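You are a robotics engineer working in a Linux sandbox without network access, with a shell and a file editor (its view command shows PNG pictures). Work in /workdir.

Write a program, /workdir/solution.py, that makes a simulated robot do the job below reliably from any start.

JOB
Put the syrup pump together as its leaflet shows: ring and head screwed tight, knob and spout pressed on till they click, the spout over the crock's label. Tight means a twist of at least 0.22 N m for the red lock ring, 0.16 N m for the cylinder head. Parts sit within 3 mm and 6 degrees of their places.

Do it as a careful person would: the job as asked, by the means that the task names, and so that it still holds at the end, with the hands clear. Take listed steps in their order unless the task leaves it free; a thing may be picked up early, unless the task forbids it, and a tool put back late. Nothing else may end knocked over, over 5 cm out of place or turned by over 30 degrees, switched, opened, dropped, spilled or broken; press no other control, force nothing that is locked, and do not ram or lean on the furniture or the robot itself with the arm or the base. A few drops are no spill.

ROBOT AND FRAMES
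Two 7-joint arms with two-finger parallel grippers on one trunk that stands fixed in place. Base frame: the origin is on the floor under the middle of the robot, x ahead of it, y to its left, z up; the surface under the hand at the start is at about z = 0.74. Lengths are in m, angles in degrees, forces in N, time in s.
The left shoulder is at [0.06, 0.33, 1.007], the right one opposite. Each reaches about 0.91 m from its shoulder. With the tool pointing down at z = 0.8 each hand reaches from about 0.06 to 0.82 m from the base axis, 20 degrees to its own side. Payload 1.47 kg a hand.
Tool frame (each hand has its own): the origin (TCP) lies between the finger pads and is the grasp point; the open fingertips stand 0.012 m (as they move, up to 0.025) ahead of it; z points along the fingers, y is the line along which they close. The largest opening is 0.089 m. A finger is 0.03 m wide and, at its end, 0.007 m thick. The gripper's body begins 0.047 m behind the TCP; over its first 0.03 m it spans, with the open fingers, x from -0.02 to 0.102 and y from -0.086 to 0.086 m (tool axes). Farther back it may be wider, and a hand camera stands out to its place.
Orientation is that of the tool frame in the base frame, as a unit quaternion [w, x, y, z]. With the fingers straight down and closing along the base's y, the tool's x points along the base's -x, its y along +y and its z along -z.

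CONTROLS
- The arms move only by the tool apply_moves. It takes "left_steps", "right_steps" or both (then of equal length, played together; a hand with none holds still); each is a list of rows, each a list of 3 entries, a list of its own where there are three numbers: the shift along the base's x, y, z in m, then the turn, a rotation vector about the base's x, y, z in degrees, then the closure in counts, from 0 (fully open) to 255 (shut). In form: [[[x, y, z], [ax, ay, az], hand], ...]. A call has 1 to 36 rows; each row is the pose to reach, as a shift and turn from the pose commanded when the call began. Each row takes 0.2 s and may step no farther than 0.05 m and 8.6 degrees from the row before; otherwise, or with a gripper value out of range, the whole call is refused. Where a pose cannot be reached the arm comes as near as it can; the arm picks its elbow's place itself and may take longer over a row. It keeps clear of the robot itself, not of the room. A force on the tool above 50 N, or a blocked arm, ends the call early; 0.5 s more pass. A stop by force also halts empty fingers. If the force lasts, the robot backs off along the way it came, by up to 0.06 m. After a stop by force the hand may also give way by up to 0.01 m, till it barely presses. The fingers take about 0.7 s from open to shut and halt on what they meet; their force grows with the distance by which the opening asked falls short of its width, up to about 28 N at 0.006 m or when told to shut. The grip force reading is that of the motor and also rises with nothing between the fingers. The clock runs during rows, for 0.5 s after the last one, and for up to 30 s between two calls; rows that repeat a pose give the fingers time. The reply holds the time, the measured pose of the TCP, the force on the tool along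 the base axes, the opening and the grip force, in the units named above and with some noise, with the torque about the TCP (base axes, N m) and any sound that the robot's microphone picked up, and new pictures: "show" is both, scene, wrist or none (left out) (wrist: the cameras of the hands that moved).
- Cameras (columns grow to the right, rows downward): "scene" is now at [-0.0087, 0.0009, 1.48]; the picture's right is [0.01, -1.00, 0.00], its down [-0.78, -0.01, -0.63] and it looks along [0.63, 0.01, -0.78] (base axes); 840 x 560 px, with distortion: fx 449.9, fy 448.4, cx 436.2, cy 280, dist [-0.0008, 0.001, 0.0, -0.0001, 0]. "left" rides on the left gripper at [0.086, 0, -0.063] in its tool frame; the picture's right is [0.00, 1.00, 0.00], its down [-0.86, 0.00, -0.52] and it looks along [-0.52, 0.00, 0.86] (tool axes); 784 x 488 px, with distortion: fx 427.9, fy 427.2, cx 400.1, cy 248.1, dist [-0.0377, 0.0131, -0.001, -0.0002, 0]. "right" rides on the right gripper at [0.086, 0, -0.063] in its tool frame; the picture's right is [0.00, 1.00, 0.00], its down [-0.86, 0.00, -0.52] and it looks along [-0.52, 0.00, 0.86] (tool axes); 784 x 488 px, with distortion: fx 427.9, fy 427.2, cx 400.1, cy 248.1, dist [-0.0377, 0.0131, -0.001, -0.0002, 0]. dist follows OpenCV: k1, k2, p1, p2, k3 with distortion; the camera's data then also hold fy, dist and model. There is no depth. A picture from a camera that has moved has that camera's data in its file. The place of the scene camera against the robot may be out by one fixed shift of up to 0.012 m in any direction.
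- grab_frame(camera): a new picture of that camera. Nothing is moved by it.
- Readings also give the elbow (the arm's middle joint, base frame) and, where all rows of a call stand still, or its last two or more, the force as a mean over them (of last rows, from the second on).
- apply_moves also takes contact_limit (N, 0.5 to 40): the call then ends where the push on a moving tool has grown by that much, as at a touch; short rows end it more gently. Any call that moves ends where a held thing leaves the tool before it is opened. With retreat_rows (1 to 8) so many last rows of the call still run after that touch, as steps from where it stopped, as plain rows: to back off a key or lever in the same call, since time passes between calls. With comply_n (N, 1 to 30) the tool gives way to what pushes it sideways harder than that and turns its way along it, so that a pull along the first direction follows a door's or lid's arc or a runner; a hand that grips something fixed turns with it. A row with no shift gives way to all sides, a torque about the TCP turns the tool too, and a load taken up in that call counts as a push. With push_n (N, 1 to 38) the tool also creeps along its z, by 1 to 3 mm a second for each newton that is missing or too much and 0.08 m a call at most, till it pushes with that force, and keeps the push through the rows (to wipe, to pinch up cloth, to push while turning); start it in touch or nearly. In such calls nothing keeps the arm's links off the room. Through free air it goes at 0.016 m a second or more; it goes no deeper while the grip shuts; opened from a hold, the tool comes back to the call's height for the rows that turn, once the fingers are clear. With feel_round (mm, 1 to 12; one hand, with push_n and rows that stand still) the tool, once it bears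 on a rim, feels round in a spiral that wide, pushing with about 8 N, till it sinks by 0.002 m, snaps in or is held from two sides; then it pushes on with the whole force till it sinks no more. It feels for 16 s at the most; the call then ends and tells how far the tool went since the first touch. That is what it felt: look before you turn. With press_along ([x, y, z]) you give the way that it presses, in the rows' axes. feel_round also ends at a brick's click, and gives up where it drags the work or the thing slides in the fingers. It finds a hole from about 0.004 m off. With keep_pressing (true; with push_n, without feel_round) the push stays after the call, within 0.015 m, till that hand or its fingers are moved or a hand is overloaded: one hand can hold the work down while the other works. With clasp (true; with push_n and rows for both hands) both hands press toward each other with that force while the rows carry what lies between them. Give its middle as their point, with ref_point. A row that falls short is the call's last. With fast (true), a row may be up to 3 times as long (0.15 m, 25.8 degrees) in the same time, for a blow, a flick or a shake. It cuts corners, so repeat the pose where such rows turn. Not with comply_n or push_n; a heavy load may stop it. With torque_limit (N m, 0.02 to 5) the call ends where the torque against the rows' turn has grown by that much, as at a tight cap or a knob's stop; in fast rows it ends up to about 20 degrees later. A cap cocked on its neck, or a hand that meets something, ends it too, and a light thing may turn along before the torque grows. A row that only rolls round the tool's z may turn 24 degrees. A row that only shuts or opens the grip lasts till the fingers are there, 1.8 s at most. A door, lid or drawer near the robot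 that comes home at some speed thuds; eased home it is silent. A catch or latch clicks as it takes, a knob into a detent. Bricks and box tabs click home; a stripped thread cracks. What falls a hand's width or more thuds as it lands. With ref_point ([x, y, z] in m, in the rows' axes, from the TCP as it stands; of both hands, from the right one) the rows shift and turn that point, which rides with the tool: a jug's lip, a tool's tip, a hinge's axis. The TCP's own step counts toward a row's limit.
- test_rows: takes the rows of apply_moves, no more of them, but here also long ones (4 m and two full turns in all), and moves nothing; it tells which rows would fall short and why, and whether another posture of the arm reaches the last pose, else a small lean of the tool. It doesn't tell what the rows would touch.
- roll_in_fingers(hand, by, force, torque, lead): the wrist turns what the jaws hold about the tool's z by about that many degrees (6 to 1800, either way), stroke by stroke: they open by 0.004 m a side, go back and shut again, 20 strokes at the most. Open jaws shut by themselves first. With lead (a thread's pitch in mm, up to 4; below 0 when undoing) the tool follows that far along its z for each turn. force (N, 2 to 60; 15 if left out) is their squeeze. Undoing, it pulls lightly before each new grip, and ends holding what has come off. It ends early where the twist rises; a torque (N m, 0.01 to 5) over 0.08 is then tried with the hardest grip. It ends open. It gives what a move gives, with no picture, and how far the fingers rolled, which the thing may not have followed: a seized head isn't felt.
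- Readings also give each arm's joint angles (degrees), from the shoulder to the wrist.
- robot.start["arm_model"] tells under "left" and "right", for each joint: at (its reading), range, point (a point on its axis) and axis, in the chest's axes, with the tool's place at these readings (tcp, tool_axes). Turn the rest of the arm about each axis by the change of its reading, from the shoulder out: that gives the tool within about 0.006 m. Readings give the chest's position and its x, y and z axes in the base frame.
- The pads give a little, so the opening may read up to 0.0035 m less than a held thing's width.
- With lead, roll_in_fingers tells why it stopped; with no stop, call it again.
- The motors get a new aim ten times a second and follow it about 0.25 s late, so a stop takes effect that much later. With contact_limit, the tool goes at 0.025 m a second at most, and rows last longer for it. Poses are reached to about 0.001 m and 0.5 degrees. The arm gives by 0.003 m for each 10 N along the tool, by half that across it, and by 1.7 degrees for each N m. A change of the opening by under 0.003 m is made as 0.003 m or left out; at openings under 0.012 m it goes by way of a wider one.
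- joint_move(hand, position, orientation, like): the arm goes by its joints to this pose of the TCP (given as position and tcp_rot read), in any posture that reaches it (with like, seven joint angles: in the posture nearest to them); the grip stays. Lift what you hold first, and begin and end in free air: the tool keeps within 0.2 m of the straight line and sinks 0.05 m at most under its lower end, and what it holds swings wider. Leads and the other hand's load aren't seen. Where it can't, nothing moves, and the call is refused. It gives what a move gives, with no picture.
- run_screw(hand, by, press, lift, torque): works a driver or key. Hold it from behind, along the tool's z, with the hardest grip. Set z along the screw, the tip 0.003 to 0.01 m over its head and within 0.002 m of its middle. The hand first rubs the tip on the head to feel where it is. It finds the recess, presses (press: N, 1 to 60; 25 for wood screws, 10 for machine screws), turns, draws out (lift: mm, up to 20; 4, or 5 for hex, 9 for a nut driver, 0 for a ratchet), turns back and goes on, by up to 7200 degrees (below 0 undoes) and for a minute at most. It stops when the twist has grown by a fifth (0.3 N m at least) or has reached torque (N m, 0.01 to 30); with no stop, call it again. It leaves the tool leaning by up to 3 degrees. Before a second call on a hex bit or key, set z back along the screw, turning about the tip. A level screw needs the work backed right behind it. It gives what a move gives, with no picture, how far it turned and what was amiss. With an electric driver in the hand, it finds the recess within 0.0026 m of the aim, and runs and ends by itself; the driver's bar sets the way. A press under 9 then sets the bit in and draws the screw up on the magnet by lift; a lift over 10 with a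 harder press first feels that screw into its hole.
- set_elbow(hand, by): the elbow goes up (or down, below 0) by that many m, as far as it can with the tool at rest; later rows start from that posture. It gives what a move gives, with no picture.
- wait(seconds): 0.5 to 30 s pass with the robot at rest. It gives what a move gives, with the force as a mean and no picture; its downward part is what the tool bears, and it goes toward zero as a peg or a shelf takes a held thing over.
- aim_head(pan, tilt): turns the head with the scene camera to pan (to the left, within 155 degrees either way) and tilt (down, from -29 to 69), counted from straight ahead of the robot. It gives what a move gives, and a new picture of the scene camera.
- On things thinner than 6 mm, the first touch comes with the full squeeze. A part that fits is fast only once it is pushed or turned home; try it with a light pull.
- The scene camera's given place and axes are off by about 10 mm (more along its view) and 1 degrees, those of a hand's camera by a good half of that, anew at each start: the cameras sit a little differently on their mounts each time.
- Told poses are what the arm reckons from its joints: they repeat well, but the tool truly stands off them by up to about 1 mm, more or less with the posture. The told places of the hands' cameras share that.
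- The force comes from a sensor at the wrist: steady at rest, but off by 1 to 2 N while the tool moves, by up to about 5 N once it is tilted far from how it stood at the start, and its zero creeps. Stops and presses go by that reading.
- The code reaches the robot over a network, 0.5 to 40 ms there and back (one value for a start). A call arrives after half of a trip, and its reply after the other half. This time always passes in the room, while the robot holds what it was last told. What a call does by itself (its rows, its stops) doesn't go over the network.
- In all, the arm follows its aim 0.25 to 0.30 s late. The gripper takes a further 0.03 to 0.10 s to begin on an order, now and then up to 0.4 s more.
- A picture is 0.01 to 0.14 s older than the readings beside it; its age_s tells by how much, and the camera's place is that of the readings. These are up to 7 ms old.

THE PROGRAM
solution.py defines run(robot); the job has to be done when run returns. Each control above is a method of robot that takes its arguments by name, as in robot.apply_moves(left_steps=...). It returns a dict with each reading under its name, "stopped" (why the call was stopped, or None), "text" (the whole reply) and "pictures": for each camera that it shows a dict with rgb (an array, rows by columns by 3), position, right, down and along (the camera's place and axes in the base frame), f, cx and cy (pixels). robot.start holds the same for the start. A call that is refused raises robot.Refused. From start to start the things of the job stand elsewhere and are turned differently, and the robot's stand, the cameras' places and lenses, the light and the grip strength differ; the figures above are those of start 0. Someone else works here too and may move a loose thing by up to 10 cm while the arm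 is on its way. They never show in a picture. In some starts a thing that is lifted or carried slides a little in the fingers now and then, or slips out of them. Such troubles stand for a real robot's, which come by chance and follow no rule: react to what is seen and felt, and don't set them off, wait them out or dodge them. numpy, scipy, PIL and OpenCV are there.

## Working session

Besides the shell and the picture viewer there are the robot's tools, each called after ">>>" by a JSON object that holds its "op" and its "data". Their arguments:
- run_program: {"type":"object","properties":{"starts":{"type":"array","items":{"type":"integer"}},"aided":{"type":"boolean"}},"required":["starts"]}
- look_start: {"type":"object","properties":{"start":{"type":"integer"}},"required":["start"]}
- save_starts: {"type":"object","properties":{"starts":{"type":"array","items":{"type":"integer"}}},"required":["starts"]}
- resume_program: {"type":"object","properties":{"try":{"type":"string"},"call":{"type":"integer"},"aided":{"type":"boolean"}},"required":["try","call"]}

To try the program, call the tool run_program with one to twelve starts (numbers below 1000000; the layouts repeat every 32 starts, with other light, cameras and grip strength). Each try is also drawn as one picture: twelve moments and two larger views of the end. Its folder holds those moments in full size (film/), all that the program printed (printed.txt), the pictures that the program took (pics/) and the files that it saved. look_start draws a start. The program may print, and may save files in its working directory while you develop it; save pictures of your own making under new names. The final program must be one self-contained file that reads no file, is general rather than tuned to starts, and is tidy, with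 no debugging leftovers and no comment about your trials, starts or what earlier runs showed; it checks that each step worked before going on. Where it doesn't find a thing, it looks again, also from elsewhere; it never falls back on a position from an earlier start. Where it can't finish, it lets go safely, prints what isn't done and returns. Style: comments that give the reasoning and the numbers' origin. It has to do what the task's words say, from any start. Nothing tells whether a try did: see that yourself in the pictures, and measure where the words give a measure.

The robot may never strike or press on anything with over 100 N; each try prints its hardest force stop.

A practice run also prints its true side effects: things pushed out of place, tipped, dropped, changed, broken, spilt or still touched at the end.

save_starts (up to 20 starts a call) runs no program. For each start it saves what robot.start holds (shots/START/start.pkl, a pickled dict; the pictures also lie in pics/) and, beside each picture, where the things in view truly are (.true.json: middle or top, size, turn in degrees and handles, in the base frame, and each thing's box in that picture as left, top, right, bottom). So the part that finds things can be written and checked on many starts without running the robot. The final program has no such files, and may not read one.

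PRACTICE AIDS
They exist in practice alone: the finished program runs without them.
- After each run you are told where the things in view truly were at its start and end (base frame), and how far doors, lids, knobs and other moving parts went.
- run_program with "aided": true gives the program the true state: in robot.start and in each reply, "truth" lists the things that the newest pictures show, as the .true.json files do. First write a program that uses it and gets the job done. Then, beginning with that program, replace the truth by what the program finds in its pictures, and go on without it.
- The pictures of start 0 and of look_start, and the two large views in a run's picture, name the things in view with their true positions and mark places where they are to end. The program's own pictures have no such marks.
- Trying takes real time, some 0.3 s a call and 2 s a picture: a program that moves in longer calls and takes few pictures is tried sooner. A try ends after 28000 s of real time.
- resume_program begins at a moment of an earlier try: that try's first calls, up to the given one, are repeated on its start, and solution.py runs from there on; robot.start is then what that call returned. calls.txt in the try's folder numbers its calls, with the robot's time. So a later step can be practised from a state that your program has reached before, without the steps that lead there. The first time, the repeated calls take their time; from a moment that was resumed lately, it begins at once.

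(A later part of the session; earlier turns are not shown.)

View /workdir/dev/a.png

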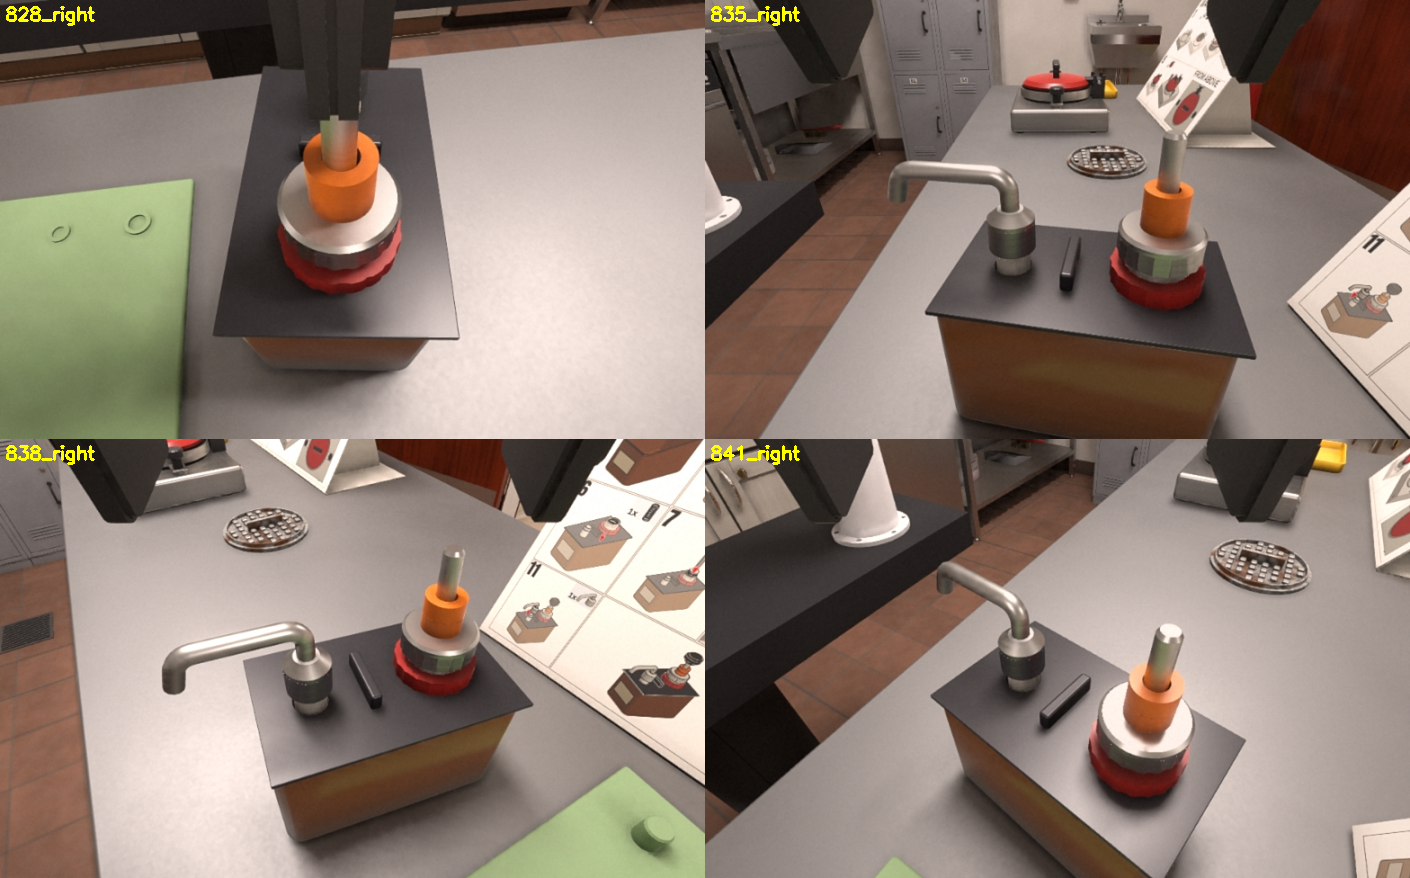

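```bash
cd /workdir && ls && ls src dev && wc -l src/*.py dev/*.py && cat src/00_head.py src/10_geom.py src/20_shapes.py
```

```text
dev
pics
runs
shots
solution.py
src
start0
dev:
30_view_old.py
a.png
b.png
ba.pkl
ba.py
cal1.py
cal2.py
cal2_12.pkl
cal2_13.pkl
cal2_14.pkl
cal2_18.pkl
cal2_20.pkl
cal2_27.pkl
cal2_29.pkl
cal2_30.pkl
cal3.py
cal_12.pkl
cal_13.pkl
cal_14.pkl
cal_18.pkl
cal_20.pkl
cal_27.pkl
cal_29.pkl
cal_30.pkl
exp1.py
exp2.py
exp3.py
exp4.py
exp5.py
exp6.py
exp7.py
exp8.py
exp9.py
exp_base.py
explore2.py
explore3.py
fc.pkl
fing.py
fing2.py
lib.py
lib0.py
mk.sh
models0.py
mont.py
o1.txt
o2.txt
par.pkl
r004.py
ring.pkl
ring.py
shape1.py
shape2.py
sheet0.jpg
sheet1.jpg
t.py
tab.py
tab.txt
truth.pkl

src:
00_head.py
10_geom.py
20_shapes.py
25_parts.py
28_hand.py
30_view.py
50_chain.py
     9 src/00_head.py
    76 src/10_geom.py
   187 src/20_shapes.py
    58 src/25_parts.py
    38 src/28_hand.py
   220 src/30_view.py
    70 src/50_chain.py
   191 dev/30_view_old.py
    41 dev/ba.py
    38 dev/cal1.py
    36 dev/cal2.py
    34 dev/cal3.py
    46 dev/exp1.py
    37 dev/exp2.py
    25 dev/exp3.py
    16 dev/exp4.py
     9 dev/exp5.py
    12 dev/exp6.py
    20 dev/exp7.py
    25 dev/exp8.py
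    21 dev/exp9.py
   115 dev/exp_base.py
    45 dev/explore2.py
    63 dev/explore3.py
    50 dev/fing.py
    31 dev/fing2.py
    46 dev/lib.py
    49 dev/lib0.py
    32 dev/models0.py
    11 dev/mont.py
    15 dev/r004.py
    38 dev/ring.py
    44 dev/shape1.py
    46 dev/shape2.py
    22 dev/t.py
    13 dev/tab.py
  1829 total
"""Puts the syrup pump together, in the order of its leaflet."""
from functools import cached_property

import numpy as np
import cv2
from scipy import ndimage
from scipy.spatial import cKDTree
from scipy.spatial.transform import Rotation

# ---------------------------------------------------------------------------------------------
# Poses (4 x 4 matrices; lengths in m, angles in degrees)
# ---------------------------------------------------------------------------------------------

MM = 0.001
X, Y, Z = np.eye(3)
DOWN = np.diag([-1.0, 1.0, -1.0])  # fingers straight down, the camera on the robot's side


def norm(v):
    return np.linalg.norm(v, axis=-1)


def unit(v):
    v = np.asarray(v, float)
    return v / np.maximum(norm(v), 1e-12)[..., None]


def turn(axis, degrees):
    """Rotation matrix (one for each angle, if several are given) about an axis."""
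    return Rotation.from_rotvec(np.multiply.outer(np.radians(degrees), axis)).as_matrix()


def turn_vector(rotation):
    return Rotation.from_matrix(rotation).as_rotvec(degrees=True)


def turn_onto(a, b):
    """The shortest rotation that takes direction a to direction b."""
    return Rotation.align_vectors([unit(b)], [unit(a)])[0].as_matrix()


def angle_between(a, b):
    return np.degrees(np.arccos(np.clip(np.sum(unit(a) * unit(b), -1), -1, 1)))


def wrapped(degrees):
    return (degrees + 180) % 360 - 180


def pose(rotation=np.eye(3), place=(0, 0, 0)):
    place = np.asarray(place, float)
    out = np.zeros(np.broadcast_shapes(rotation.shape[:-2], place.shape[:-1]) + (4, 4))
    out[..., :3, :3], out[..., :3, 3], out[..., 3, 3] = rotation, place, 1
    return out


def inverse(frame):
    return np.linalg.inv(frame)


def carry(frame, points):
    """Points given in a frame (or in each of several), seen from the frame's parent."""
    points = np.asarray(points, float)
    place = frame[..., :3, 3] if points.ndim == 1 else frame[..., None, :3, 3]
    return points @ np.swapaxes(frame[..., :3, :3], -1, -2) + place


def shifted(frame, by):
    return pose(frame[..., :3, :3], frame[..., :3, 3] + by)


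def turned(frame, rotation, about):
    """A frame turned about a point, both given in its parent."""
    return pose(rotation, about - rotation @ about) @ frame


def heading(frame):
    """How far a frame's x axis is turned about the vertical."""
    return np.degrees(np.arctan2(frame[..., 1, 0], frame[..., 0, 0]))


def lean(frame):
    return angle_between(frame[..., :3, 2], Z)


# ---------------------------------------------------------------------------------------------
# Solids. Each tells which points it holds, gives points on its skin, and gives the edges that
# an eye sees of it as rows of (point, direction, length). Their sizes are given in mm.
# ---------------------------------------------------------------------------------------------

def edge_rows(points, directions, lengths):
    lengths = np.broadcast_to(lengths, points.shape[:-1])[..., None]
    directions = np.broadcast_to(directions, points.shape)
    return np.concatenate([points, directions, lengths], -1).reshape(-1, 7)


def spaced(start, end, step):
    """Points spread evenly between two points, at most a step apart."""
    count = int(norm(end - start) / step) + 1
    return start + np.outer((np.arange(count) + 0.5) / count, end - start)


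class Turned:
    """A section (radius, height; anticlockwise) swept round an upright axis.

    With half, it is swept round a rectangle of these half sides instead: a box or a tub.
    """

    CELL = 0.2 * MM

    def __init__(self, section, at=(0, 0), half=(0, 0)):
        self.section = np.array(section, float) * MM
        self.at, self.half = np.array([*at, 0]) * MM, np.array([*half, 0]) * MM
        along = unit(np.roll(self.section, -1, 0) - self.section)
        before = np.roll(along, 1, 0)
        self.normals = along[:, ::-1] * [1, -1]
        self.convex = before[:, 0] * along[:, 1] > before[:, 1] * along[:, 0]
        self.sharp = angle_between(before, along) > 33  # blunter corners show no clear edge
        self.step = 3 * MM if any(half) else 1.5 * MM
        self.feet, self.outward = self._stations()
        self.low = self.section.min(0) - 2 * self.CELL
        cells = np.round((self.section - self.low) / self.CELL).astype(np.int32)
        mask = cv2.fillPoly(np.zeros(cells.max(0)[::-1] + 3, np.uint8), [cells], 1)
        # Shrunk by 0.4 mm, so that a ray that grazes the skin doesn't count as blocked.
        self.mask = cv2.erode(mask, np.ones((5, 5), np.uint8)).T > 0

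    def _stations(self):
        count = int(np.clip(self.section[:, 0].max() / MM, 6, 18))
        signs = np.array([[1, 1, 0], [-1, 1, 0], [-1, -1, 0], [1, -1, 0], [1, 1, 0]])
        corners = self.at + signs * self.half
        feet, angles = [], []
        for i in range(4):
            run = list(spaced(corners[i], corners[i + 1], self.step)) if self.half.any() else []
            feet += [corners[i]] * count + run
            angles += list(90 * (i + (np.arange(count) + 0.5) / count)) + [90 * (i + 1)] * len(run)
        return np.array(feet), turn(Z, angles) @ X

    def _swept(self, section):
        return self.feet[:, None] + self.outward[:, None] * section[:, :1] + Z * section[:, 1:]

    def holds(self, points):
        beyond = abs(points[..., :2] - self.at[:2]) - self.half[:2]
        radius = np.maximum(norm(np.maximum(beyond, 0)), 1 * MM)
        cells = np.round((np.stack([radius, points[..., 2]], -1) - self.low) / self.CELL)
        cells = np.clip(cells.astype(int), 0, np.array(self.mask.shape) - 1)
        return self.mask[cells[..., 0], cells[..., 1]]

    def skin(self):
        ends = zip(self.section, np.roll(self.section, -1, 0))
        section = np.vstack([self.section] + [spaced(a, b, 3 * MM) for a, b in ends])
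        points = [self._swept(section).reshape(-1, 3)]
        if self.half.any():
            x, y = np.meshgrid(*[np.arange(-h, h, 4 * MM) for h in self.half[:2]])
            flat = np.c_[x.ravel(), y.ravel(), np.zeros(x.size)] + self.at
            points += [flat + z * Z for radius, z in self.section if radius == 0]
        return np.vstack(points)

    def edges(self, eye):
        corners = self._swept(self.section)
        normals = self.outward[:, None] * self.normals[:, :1] + Z * self.normals[:, 1:]
        facing = np.sum(normals * (eye - corners), -1)
        front, front_before = facing > 0, np.roll(facing > 0, 1, 1)
        shown = ((front != front_before) & self.convex) | (front & front_before & self.sharp)
        shown &= self.section[:, 0] > 0
        lengths = norm(np.roll(corners, 1, 0) - np.roll(corners, -1, 0)) / 2
        rows = [edge_rows(corners, np.cross(Z, self.outward)[:, None], lengths)[shown.ravel()]]
        # Where a face turns away from the eye between two stations, its flank is an outline.
        for i, j in zip(*np.nonzero(front != np.roll(front, 1, 0))):
            share = facing[i, j] / (facing[i, j] - facing[i - 1, j])
            ring = corners[i] + share * (corners[i - 1] - corners[i])
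            a, b = ring[j], ring[(j + 1) % len(ring)]
            points = spaced(a, b, self.step)
            rows.append(edge_rows(points, unit(b - a), norm(b - a) / len(points)))
        return np.vstack(rows)


class Pierced(Turned):
    """A plate with round holes, each given as (x, radius)."""

    def __init__(self, half, thickness, holes):
        super().__init__([(0, 0), (0.5, 0), (0.5, thickness), (0, thickness)],
                         half=np.subtract(half, 0.5))
        self.holes = np.array(holes) * MM
        # A ring lines each hole; its outer corner is buried in the plate and never shows.
        self.linings = [Turned([(r, 0), (r + 4, thickness / 2), (r, thickness)], (x, 0))
                        for x, r in holes]

    def holds(self, points):
        clear = [norm(points[..., :2] - [x, 0]) > r + 0.4 * MM for x, r in self.holes]
        return super().holds(points) & np.all(clear, 0)

    def edges(self, eye):
        rims = np.vstack([lining.edges(eye) for lining in self.linings])
        buried = np.isclose(rims[:, 2], self.section[-1, 1] / 2)
        return np.vstack([super().edges(eye), rims[~buried]])


class Tube:
    """A round bar along a finely divided path."""

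    def __init__(self, path, radius):
        self.path, self.radius = np.array(path) * MM, radius * MM
        self.steps = np.gradient(self.path, axis=0)
        self.tree = cKDTree(self.path)

    def holds(self, points):
        return np.isfinite(self.tree.query(points, distance_upper_bound=0.85 * self.radius)[0])

    def skin(self):
        spokes = turn(Z, np.arange(0, 360, 30)) @ X * self.radius
        return np.vstack([point + spokes @ turn_onto(Z, step).T
                          for point, step in zip(self.path, self.steps)])

    def edges(self, eye):
        side = unit(np.cross(self.steps, eye - self.path)) * self.radius
        return edge_rows(np.stack([self.path + side, self.path - side]), unit(self.steps),
                         norm(self.steps))


class Ball:
    """A ball that rests on its frame's origin."""

    CIRCLE = turn(Z, np.arange(0, 360, 9)) @ X

    def __init__(self, radius):
        self.radius = radius * MM
        self.middle = self.radius * Z

    def holds(self, points):
        return norm(points - self.middle) < 0.95 * self.radius

    def skin(self):
        return self.middle + self.radius * np.vstack(self.CIRCLE @ turn(X, np.arange(0, 180, 15)))

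    def edges(self, eye):
        toward = unit(eye - self.middle)
        spokes = self.CIRCLE @ turn_onto(Z, toward).T
        return edge_rows(self.middle + self.radius * spokes, np.cross(toward, spokes),
                         2 * np.pi * self.radius / len(spokes))


class Shape:
    """Solids joined into one rigid thing."""

    sign = 0  # either side of an edge may be the brighter one

    def __init__(self, *solids):
        self.solids = solids
        skin = np.vstack([solid.skin() for solid in solids])
        self.low, self.high = skin.min(0), skin.max(0)
        self.middle, self.height = (self.low + self.high) / 2, self.high[2]
        self.reach = norm(skin - self.middle).max()
        self.skin = skin[np.unique(np.round(skin / (2 * MM)), axis=0, return_index=True)[1]]

    def hides(self, points, eye):
        """For each point, whether the shape is in the eye's way (both in the shape's frame)."""
        rays = eye - points + 1e-9
        near, far = (self.low - points) / rays, (self.high - points) / rays
        enter = np.maximum(np.minimum(near, far).max(1), 0)
        leave = np.minimum(np.maximum(near, far).min(1), 1)
        hit = leave > enter
        if hit.any():
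            shares = np.linspace(enter[hit], leave[hit], int(self.reach / (2 * MM)) + 12, axis=1)
            probes = points[hit, None] + shares[..., None] * rays[hit, None]
            hit[hit] = np.any([solid.holds(probes).any(1) for solid in self.solids], 0)
        return hit

    def edges(self, eye):
        rows = np.vstack([solid.edges(eye) for solid in self.solids])
        return rows[~self.hides(rows[:, :3], eye)]
```

```bash
cd /workdir && cat src/25_parts.py src/28_hand.py src/50_chain.py
```

```text
# ---------------------------------------------------------------------------------------------
# The pump's parts, in mm, as measured in close pictures. Each frame lies in the middle of the
# part's foot, with z up and x toward the label when the pump stands assembled.
# ---------------------------------------------------------------------------------------------

def slab(bottom, top, half, at=(0, 0), corner=2):
    return Turned([(0, bottom), (corner, bottom), (corner, top), (0, top)], at,
                  np.subtract(half, corner))


def post(radius, height, at=(0, 0), bore=0, bottom=0):
    return Turned([(bore, bottom), (radius, bottom), (radius, height), (bore, height)], at)


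def bent(corners, radius):
    """An evenly divided path along straight runs, rounded at their corners."""
    corners = np.array(corners, float)
    path = [corners[0]]
    for before, corner, after in zip(corners, corners[1:], corners[2:]):
        into, out = unit(corner - before), unit(after - corner)
        bend, axis = angle_between(into, out), unit(np.cross(into, out))
        start = corner - into * radius * np.tan(np.radians(bend / 2))
        centre = start + radius * np.cross(axis, into)
        path += list(centre + turn(axis, np.linspace(0, bend, 12)) @ (start - centre))
    path = np.array(path + [corners[-1]])
    run = np.r_[0, np.cumsum(norm(np.diff(path, axis=0)))]
    return np.stack([np.interp(np.linspace(0, run[-1], 80), run, c) for c in path.T], 1)


def coil(radius, bottom, top, turns):
    share = np.linspace(0, 1, 300)
    return turn(Z, 360 * turns * share) @ X * radius + np.outer(bottom + (top - bottom) * share, Z)


CROCK = Shape(Turned([(0, 0), (9, 0), (11, 1), (12, 3), (12, 97.5), (11.7, 98.7), (10.7, 99.7),
                      (9.5, 100), (8.3, 99.7), (7.3, 98.7), (7, 97.5), (7, 7), (6.2, 5.5),
                      (5.4, 4.6), (4, 4), (0, 4)], half=(73, 38)))
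CYLINDER_X, RISER_X, TUBE_TOP = -40, 50, 128.6
BODY = Shape(Turned([(15.2, 10), (19, 10), (19, 92), (25, 92), (25, 94.5), (19, 94.5),
                     (19, 126.8), (18.1, TUBE_TOP), (15.2, TUBE_TOP)], (CYLINDER_X, 0)),
             Turned([(7.7, 10), (11, 10), (11, 127.4), (10.4, TUBE_TOP), (7.7, TUBE_TOP)],
                    (RISER_X, 0)),
             slab(2, 10, (78, 12.7)), *[slab(0, 5, (7.5, 43), (x, 0)) for x in (-60.3, 60.3)])
COVER = Shape(Pierced((87, 52), 2, [(CYLINDER_X, 20), (RISER_X, 12)]),
              slab(2, 16, (3, 22), (12, 0), corner=1))
RING = Shape(post(27.6, 12, bore=19.45))
COLLAR = Shape(post(13, 12, bore=6.6))
HEAD = Shape(Turned([(20, 0), (24.7, 0), (24.7, 15), (23, 17), (6.5, 17), (6.5, 14), (20, 14)]))
KNOB = Shape(Turned([(6, 0), (9.5, 0), (10.5, 5), (20, 12), (20, 21.5), (16, 27), (0, 27),
                     (0, 12), (6, 12)]))
PLUNGER = Shape(Turned([(0, 0), (13.7, 0), (14.7, 2), (14.7, 15), (5.9, 15), (5.9, 92.4),
                        (4.6, 95), (0, 95)]))
SPOUT = Shape(Turned([(11.5, 0), (15, 0), (15, 21), (8, 28), (0, 28), (0, 18), (11.5, 18)]),
              Tube(bent([(0, 0, 28), (0, 0, 50.5), (68, 0, 50.5), (74, 0, 32)], 9), 5.5))
SPRING = Shape(post(13.75, 70, bore=11.5))
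LARGE_BALL, SMALL_BALL = Shape(Ball(9.5)), Shape(Ball(6.35))


# ---------------------------------------------------------------------------------------------
# The hand, in its tool frame (figures from the robot's description)
# ---------------------------------------------------------------------------------------------

WIDEST = 0.0889
CAMERA = pose(turn(Y, -31) @ turn(Z, 90), [0.086, 0, -0.063])  # its nominal place


def fingertip(opening):
    """How far the fingertips stand ahead of the TCP: they swing on 55 mm links."""
    return np.sqrt(0.055 ** 2 - (opening / 2 - 0.009) ** 2) - 0.030


def finger_boxes(opening):
    """Both fingers as boxes (low, high): the thin end, the thicker shank and the knuckle."""
    one = np.array([[[-16, 0, -19], [16, 7, 0]], [[-16, 0, -37], [16, 14, -19]],
                    [[-14, 2, -68], [14, 34, -37]]]) * MM + [0, opening / 2, fingertip(opening)]
    return np.vstack([one, np.sort(one * [1, -1, 1], axis=1)])


def hand_boxes(opening):
    """The fingers, the palm, the body behind it, the camera and the wrist's housing."""
    rest = [[[-22, -52, -80], [22, 52, -47]], [[-38, -50, -150], [38, 50, -80]],
            [[66, -16, -90], [106, 16, -60]], [[38, -8, -120], [90, 8, -80]],
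            [[-45, -45, -290], [45, 45, -150]]]
    return np.vstack([finger_boxes(opening), np.array(rest) * MM])


def box_corners(box):
    return np.stack(np.meshgrid(*box.T), -1).reshape(-1, 3)


def gap_to_boxes(points, boxes):
    """Distance of points from the nearest of some boxes; below zero inside one."""
    beyond = abs(points[..., None, :] - boxes.mean(1)) - np.ptp(boxes, axis=1) / 2
    return (norm(np.maximum(beyond, 0)) + np.minimum(beyond.max(-1), 0)).min(-1)


# ---------------------------------------------------------------------------------------------
# The arms
# ---------------------------------------------------------------------------------------------

class Chain:
    """Kinematics of one arm, from the model that the robot tells, for many postures at once."""

    # Elbow up and the arm in one upright plane: this keeps its links far from the bench.
    EASY = np.array([0, 20, 0, 90, 0, 70, 0.0])

    def __init__(self, model, chest):
        self.zero = np.array(model['at'])
        self.low, self.high = np.array(model['range']).T
        self.points = carry(chest, model['point'])
        self.axes = unit(model['axis']) @ chest[:3, :3].T
        tool_axes = Rotation.from_matrix(np.transpose(model['tool_axes'])).as_matrix()
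        self.tool = chest @ pose(tool_axes, model['tcp'])
        self.shoulder = self.points[0]

    def forward(self, joints):
        """The tool's pose, and a point on each joint's axis with that axis."""
        frame = np.tile(np.eye(4), (len(joints), 1, 1))
        points, axes = [], []
        for i, (point, axis) in enumerate(zip(self.points, self.axes)):
            points.append(carry(frame, point))
            axes.append(frame[:, :3, :3] @ axis)
            rotation = turn(axis, joints[:, i] - self.zero[i])
            frame = frame @ pose(rotation, point - rotation @ point)
        return frame @ self.tool, np.stack(points, 1), np.stack(axes, 1)

    def solve(self, goals, seed=None):
        """Postures for tool poses by damped least squares, and which of the poses they reach.

        Without a seed the spare freedom is drawn toward EASY. With one the posture changes as
        little as it can, as the robot's does over short rows, and the last joint isn't unwound.
        """
        if seed is None:
            joints = np.tile(self.EASY, (len(goals), 1))
            wrist = carry(goals, -0.25 * Z) - self.shoulder
            joints[:, 0] = np.degrees(np.arctan2(wrist[:, 1], wrist[:, 0])) * self.axes[0, 2]
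            seen = inverse(self.forward(joints)[0]) @ goals
            joints[:, 6] = heading(seen) * np.sign(self.axes[6] @ self.tool[:3, 2])
        else:
            joints = np.array(np.broadcast_to(seed, (len(goals), 7)), float)
        rounds = 24 if seed is None else 10
        for i in range(rounds):
            tool, points, axes = self.forward(joints)
            # A radian of the tool's turn counts like 0.2 m, about the length of the hand.
            twist = np.radians(turn_vector(goals[:, :3, :3] @ np.swapaxes(tool[:, :3, :3], 1, 2)))
            error = np.hstack([goals[:, :3, 3] - tool[:, :3, 3], 0.2 * twist])
            rates = np.dstack([np.cross(axes, tool[:, None, :3, 3] - points), 0.2 * axes])
            pull = np.zeros_like(joints)
            if seed is None and i < rounds - 6:
                pull[:, [2, 4]] = -np.radians(joints[:, [2, 4]]) * [0.5, 0.15]
            rest = error - np.einsum('njk,nj->nk', rates, pull)
            square = np.swapaxes(rates, 1, 2) @ rates + 1e-4 * np.eye(6)
            step = np.degrees(pull + (rates @ np.linalg.solve(square, rest[..., None]))[..., 0])
            joints += step / np.maximum(1, abs(step).max(1, keepdims=True) / 25)
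            joints[:, :6] = np.clip(joints[:, :6], self.low[:6], self.high[:6])
            # The elbow is stretched straight at about 19 degrees; stay on the bent side.
            joints[:, 3] = np.maximum(joints[:, 3], 30)
        if seed is None:
            joints[:, 6] = wrapped(joints[:, 6])
        return joints, (norm(error) < 1 * MM) & (self.room(joints) > 4)

    def room(self, joints):
        """Degrees left to the nearest end of a joint's range."""
        return np.minimum(joints - self.low, self.high - joints).min(-1)
```

```bash
cd /workdir && cat src/30_view.py
```

```text
# ---------------------------------------------------------------------------------------------
# Pictures, and fitting shapes to their edges
# ---------------------------------------------------------------------------------------------

def told_camera(picture):
    axes = np.transpose([picture['right'], picture['down'], picture['along']])
    return pose(Rotation.from_matrix(axes).as_matrix(), picture['position'])


def sample(image, pixels):
    return cv2.remap(image, pixels.astype(np.float32), None, cv2.INTER_CUBIC)


def disc(radius):
    return cv2.getStructuringElement(cv2.MORPH_ELLIPSE, (2 * int(radius) + 1,) * 2)


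class View:
    """A picture, freed of distortion, with the pose of its camera."""

    def __init__(self, picture, camera, tool=None, opening=None):
        self.focal = np.array([picture['f'], picture['fy']])
        self.centre = np.array([picture['cx'], picture['cy']])
        lens = np.vstack([np.c_[np.diag(self.focal), self.centre], Z])
        self.rgb = cv2.undistort(picture['rgb'], lens, np.asarray(picture['dist'], float))
        self.camera, self.eye, self.tool, self.opening = camera, camera[:3, 3], tool, opening
        self.open = np.pad(np.ones(np.array(self.rgb.shape[:2]) - 10, np.uint8), 5)
        if tool is not None:
            for box in finger_boxes(opening):
                self.blind(carry(tool, box_corners(box + [[-0.7 * MM], [0.7 * MM]])))

    def blind(self, points):
        """Leaves out the part of the picture that these points span."""
        cv2.fillConvexPoly(self.open, cv2.convexHull(self.project(points).astype(np.int32)), 0)

    def project(self, points):
        local = (points - self.eye) @ self.camera[:3, :3]
        return local[..., :2] / np.maximum(local[..., 2:], 0.01) * self.focal + self.centre

    def scale(self, points):
        """Pixels for each metre across the view, at these points."""
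        return self.focal[0] / np.maximum((points - self.eye) @ self.camera[:3, 2], 0.01)

    def at(self, image, pixels):
        """The values of an image of this view at the nearest pixels."""
        index = np.clip(pixels + 0.5, 0, np.array(self.open.shape[::-1]) - 1).astype(int)
        return image[index[..., 1], index[..., 0]]

    def sees(self, points, others=()):
        """Which points are in the picture, and hidden by none of the other (shape, pose)."""
        seen = self.at(self.open, self.project(points)) > 0
        for shape, frame in others:
            back = inverse(frame)
            seen[seen] = ~shape.hides(carry(back, points[seen]), carry(back, self.eye))
        return seen

    def across(self, points, directions):
        """The normals, in the picture, of edges that run in these directions."""
        along = self.project(points + directions * 1e-4) - self.project(points)
        return unit(along)[:, ::-1] * [1, -1]

    def outline(self, shape, frame, others=()):
        """The visible edges of a shape: points, normals in the picture and lengths in pixels."""
        rows = shape.edges(carry(inverse(frame), self.eye))
        rows = rows[self.sees(carry(frame, rows[:, :3]), others)]
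        points, directions = carry(frame, rows[:, :3]), rows[:, 3:6] @ frame[:3, :3].T
        ends = self.project(points + directions * rows[:, 6:])
        return points, self.across(points, directions), norm(ends - self.project(points))

    def rates(self, points, normals, about):
        """Pixels that edges move for a turn (degrees) about a point and for a shift (mm)."""
        slope = np.sum(normals * (self.project(points) - self.centre) / self.focal, 1)
        shift = np.c_[normals, -slope] @ self.camera[:3, :3].T * self.scale(points)[:, None]
        return np.c_[np.radians(np.cross(points - about, shift)), shift * MM]

    @cached_property
    def gradient(self):
        """Change per pixel of each colour, to the right and downward.

        The square root evens out the contrast between dark and bright parts of the picture.
        """
        image = np.sqrt(cv2.GaussianBlur(self.rgb.astype(np.float32), (0, 0), 0.7) + 8) * 23
        return [cv2.Scharr(image, -1, *order) / 32 for order in ((1, 0), (0, 1))]

    @cached_property
    def grain(self):
        """The gradient that noise alone gives; most of any picture is plain surface."""
        return np.quantile(norm(self.gradient[0][::4, ::4]), 0.4) + 0.2

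    def crossings(self, points, normals, radius, signs=0):
        """The edges that each normal crosses within a radius, in half-pixel steps along it.

        Gives their exact offsets and how clear they are (0 to 1; 0 where there is none). With
        a sign, only an edge counts that gets brighter that way along the normal.
        """
        offsets = np.arange(-np.ceil(radius) - 0.5, np.ceil(radius) + 0.6, 0.5)
        pixels = self.project(points)[:, None] + offsets[:, None] * normals[:, None]
        right, down = (sample(part, pixels) for part in self.gradient)
        nx, ny = normals.T[..., None, None]
        across = right * nx + down * ny
        strength = norm(across)
        clear = np.maximum(strength - 1.5 * norm(right * ny - down * nx) - 1.5 * self.grain, 0)
        clear *= across.sum(-1) * np.reshape(signs, (-1, 1)) >= 0
        before, here, after = strength[:, :-2], strength[:, 1:-1], strength[:, 2:]
        peak = (here > before) & (here >= after)
        finer = (before - after) / np.minimum(before - 2 * here + after, -1e-6) / 4
        return offsets[1:-1] + finer * peak, (clear / (clear + 5))[:, 1:-1] * peak

    def edges_near(self, points, normals, radius, signs=0):
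        """Offset (pixels) and clearness of the likeliest edge along each normal."""
        offsets, clear = self.crossings(points, normals, radius, signs)
        best = np.arange(len(points)), np.argmax(clear * np.exp(-(offsets / radius) ** 2), 1)
        return offsets[best], clear[best]


def best_step(rates, weights, offsets, clear, stiffness, moved, starts):
    """The change of a pose that brings most of its edges onto crossings, and what it scores.

    Rims and chamfers give parallel edges on which a fit can stick, so it is run from many starts
    at once. They are spread so that they move the edges about as far as crossings are known.
    """
    count, width = clear.shape
    nearest = ndimage.distance_transform_edt(clear < 0.1, sampling=(width, 1),
                                             return_distances=False, return_indices=True)
    own = nearest[0] == np.arange(count)[:, None]
    offsets, clear = offsets[tuple(nearest)], clear[tuple(nearest)] * own
    squares = (rates[:, :, None] * rates[:, None]).reshape(count, -1)
    mean_square = (weights @ squares).reshape(6, 6) / weights.sum()
    spread = np.linalg.inv(np.diag(stiffness) + mean_square / (width / 12) ** 2)
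    steps = np.random.default_rng(0).normal(size=(starts, 6)) @ np.linalg.cholesky(spread).T
    steps[0] = 0
    for tolerance in np.geomspace(max(width / 12, 1), 0.8, 8):
        moves = steps @ rates.T
        at = np.arange(count), np.clip(2 * moves + width / 2, 0, width - 1).astype(int)
        misses = (offsets[at] - moves) ** 2 + tolerance ** 2
        fits = weights * clear[at] * tolerance ** 2 / misses
        scores = fits.sum(1) - (moved + steps) ** 2 @ stiffness
        square = ((fits / misses) @ squares).reshape(-1, 6, 6) + np.diag(stiffness)
        pull = (fits / misses * offsets[at]) @ rates - stiffness * moved
        steps = np.linalg.solve(square, pull[..., None])[..., 0]
    best = np.argmax(scores)
    return steps[best], fits[best].sum()


def fit(shape, guess, views, slack, reach=6, others=(), axes=np.eye(3), pivot=None):
    """Moves a shape until its edges lie on those of the views. Gives the pose and the match.

    slack is the expected error of the guess about (degrees) and along (mm) the given axes, at
    the pivot; reach is how far (mm) edges are looked for. The match is the share of the outline
    that lies on a clear edge.
    """
    frame, moved, match = guess, np.zeros(6), 0
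    stiffness = 1 / np.square(slack, dtype=float)
    for distance, starts in ((reach, 60), (reach / 2, 30), (0.7, 1)):
        about = carry(frame, shape.middle if pivot is None else pivot)
        outlines = [(view, *view.outline(shape, frame, others)) for view in views]
        outlines = [outline for outline in outlines if len(outline[1])]
        if not outlines:
            return guess, 0
        radius = np.clip(max(o[0].scale(about) for o in outlines) * distance * MM, 3, 40)
        # Errors along an edge go together: some 8 pixels of it count as one measurement.
        rows = [(view.rates(points, normals, about) @ np.kron(np.eye(2), axes), lengths / 8,
                 *view.crossings(points, normals, radius, shape.sign))
                for view, points, normals, lengths in outlines]
        rates, weights, offsets, clear = map(np.concatenate, zip(*rows))
        step, found = best_step(rates, weights, offsets, clear, stiffness, moved, starts)
        moved += step
        frame = shifted(turned(frame, turn(axes @ step[:3], 1), about), axes @ step[3:] * MM)
        match = found / (weights.sum() + 4)
    return frame, match


# The straight edges that outline a finger for its own camera, in mm from the middle of the
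# pad's end (x, y outward, z): two ends, and the side on which the background lies.
FINGER_EDGES = np.array([[[15.85, 7.0, -15.0], [15.85, 7.0, -5.0], [1, 1, 0]],
                         [[-14.75, 0.15, -21.0], [-14.75, 0.15, -6.0], [-1, -1, 0]],
                         [[-10.0, 0.2, -1.05], [10.0, 0.2, -1.05], [0, -1, 1]],
                         [[15.3, 2.2, -1.7], [15.3, 6.0, -1.7], [1, 0, 1]],
                         [[7.75, 14.0, -33.0], [7.75, 14.0, -20.0], [1, 1, 0]]]) * MM


def camera_in_tool(shots):
    """Where a hand's camera truly sits, from (picture, opening) of its own black fingers.

    Gives that pose and the share of the fingers' edges that were found where it puts them.
    """
    count = 12
    line = np.linspace(FINGER_EDGES[:, 0], FINGER_EDGES[:, 1], count, axis=1).reshape(-1, 3)
    directions = np.repeat(unit(FINGER_EDGES[:, 1] - FINGER_EDGES[:, 0]), count, 0)
    outside = np.repeat(FINGER_EDGES[:, 2], count, 0)

    def finger_edges(camera):
        for picture, opening in shots:
            view = View(picture, camera)
            for side in np.array([[1, 1, 1], [1, -1, 1]]):
                points = (line + [0, opening / 2, fingertip(opening)]) * side
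                normals = view.across(points, directions * side)
                away = view.project(points + outside * side) - view.project(points)
                yield view, points, normals * np.sign(np.sum(normals * away, 1))[:, None]

    # The camera may be 15 mm off: first try all shifts for dark inside and bright outside.
    shifts = np.mgrid[-18:18:25j, -18:18:25j, -18:18:25j].reshape(3, -1).T * MM
    contrast = 0
    for view, points, normals in finger_edges(CAMERA):
        light = np.log(cv2.GaussianBlur(view.rgb.max(2), (0, 0), 1.5) + 10.0)
        pixels = view.project(points[::2] - shifts[:, None])
        step = view.at(light, pixels + 5 * normals[::2]) - view.at(light, pixels - 5 * normals[::2])
        contrast = contrast + np.tanh(2 * step).sum(1)
    camera = shifted(CAMERA, shifts[np.argmax(contrast)])
    for radius in (7, 5, 4, 3, 2, 2):
        rows = [np.c_[view.rates(points, normals, camera[:3, 3]),
                      np.transpose(view.edges_near(points, normals, radius, 1))][view.sees(points)]
                for view, points, normals in finger_edges(camera)]
        rates, offsets, clear = np.split(np.vstack(rows), [6, 7], 1)
        weights = clear ** 2 / np.hypot(0.25 * radius, offsets)
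        step = -np.linalg.lstsq(rates * weights, offsets * weights, rcond=None)[0][:, 0]
        camera = shifted(turned(camera, turn(step[:3], 1), camera[:3, 3]), step[3:] * MM)
    return camera, np.mean((clear > 0.3) & (abs(offsets) < 0.7))
```

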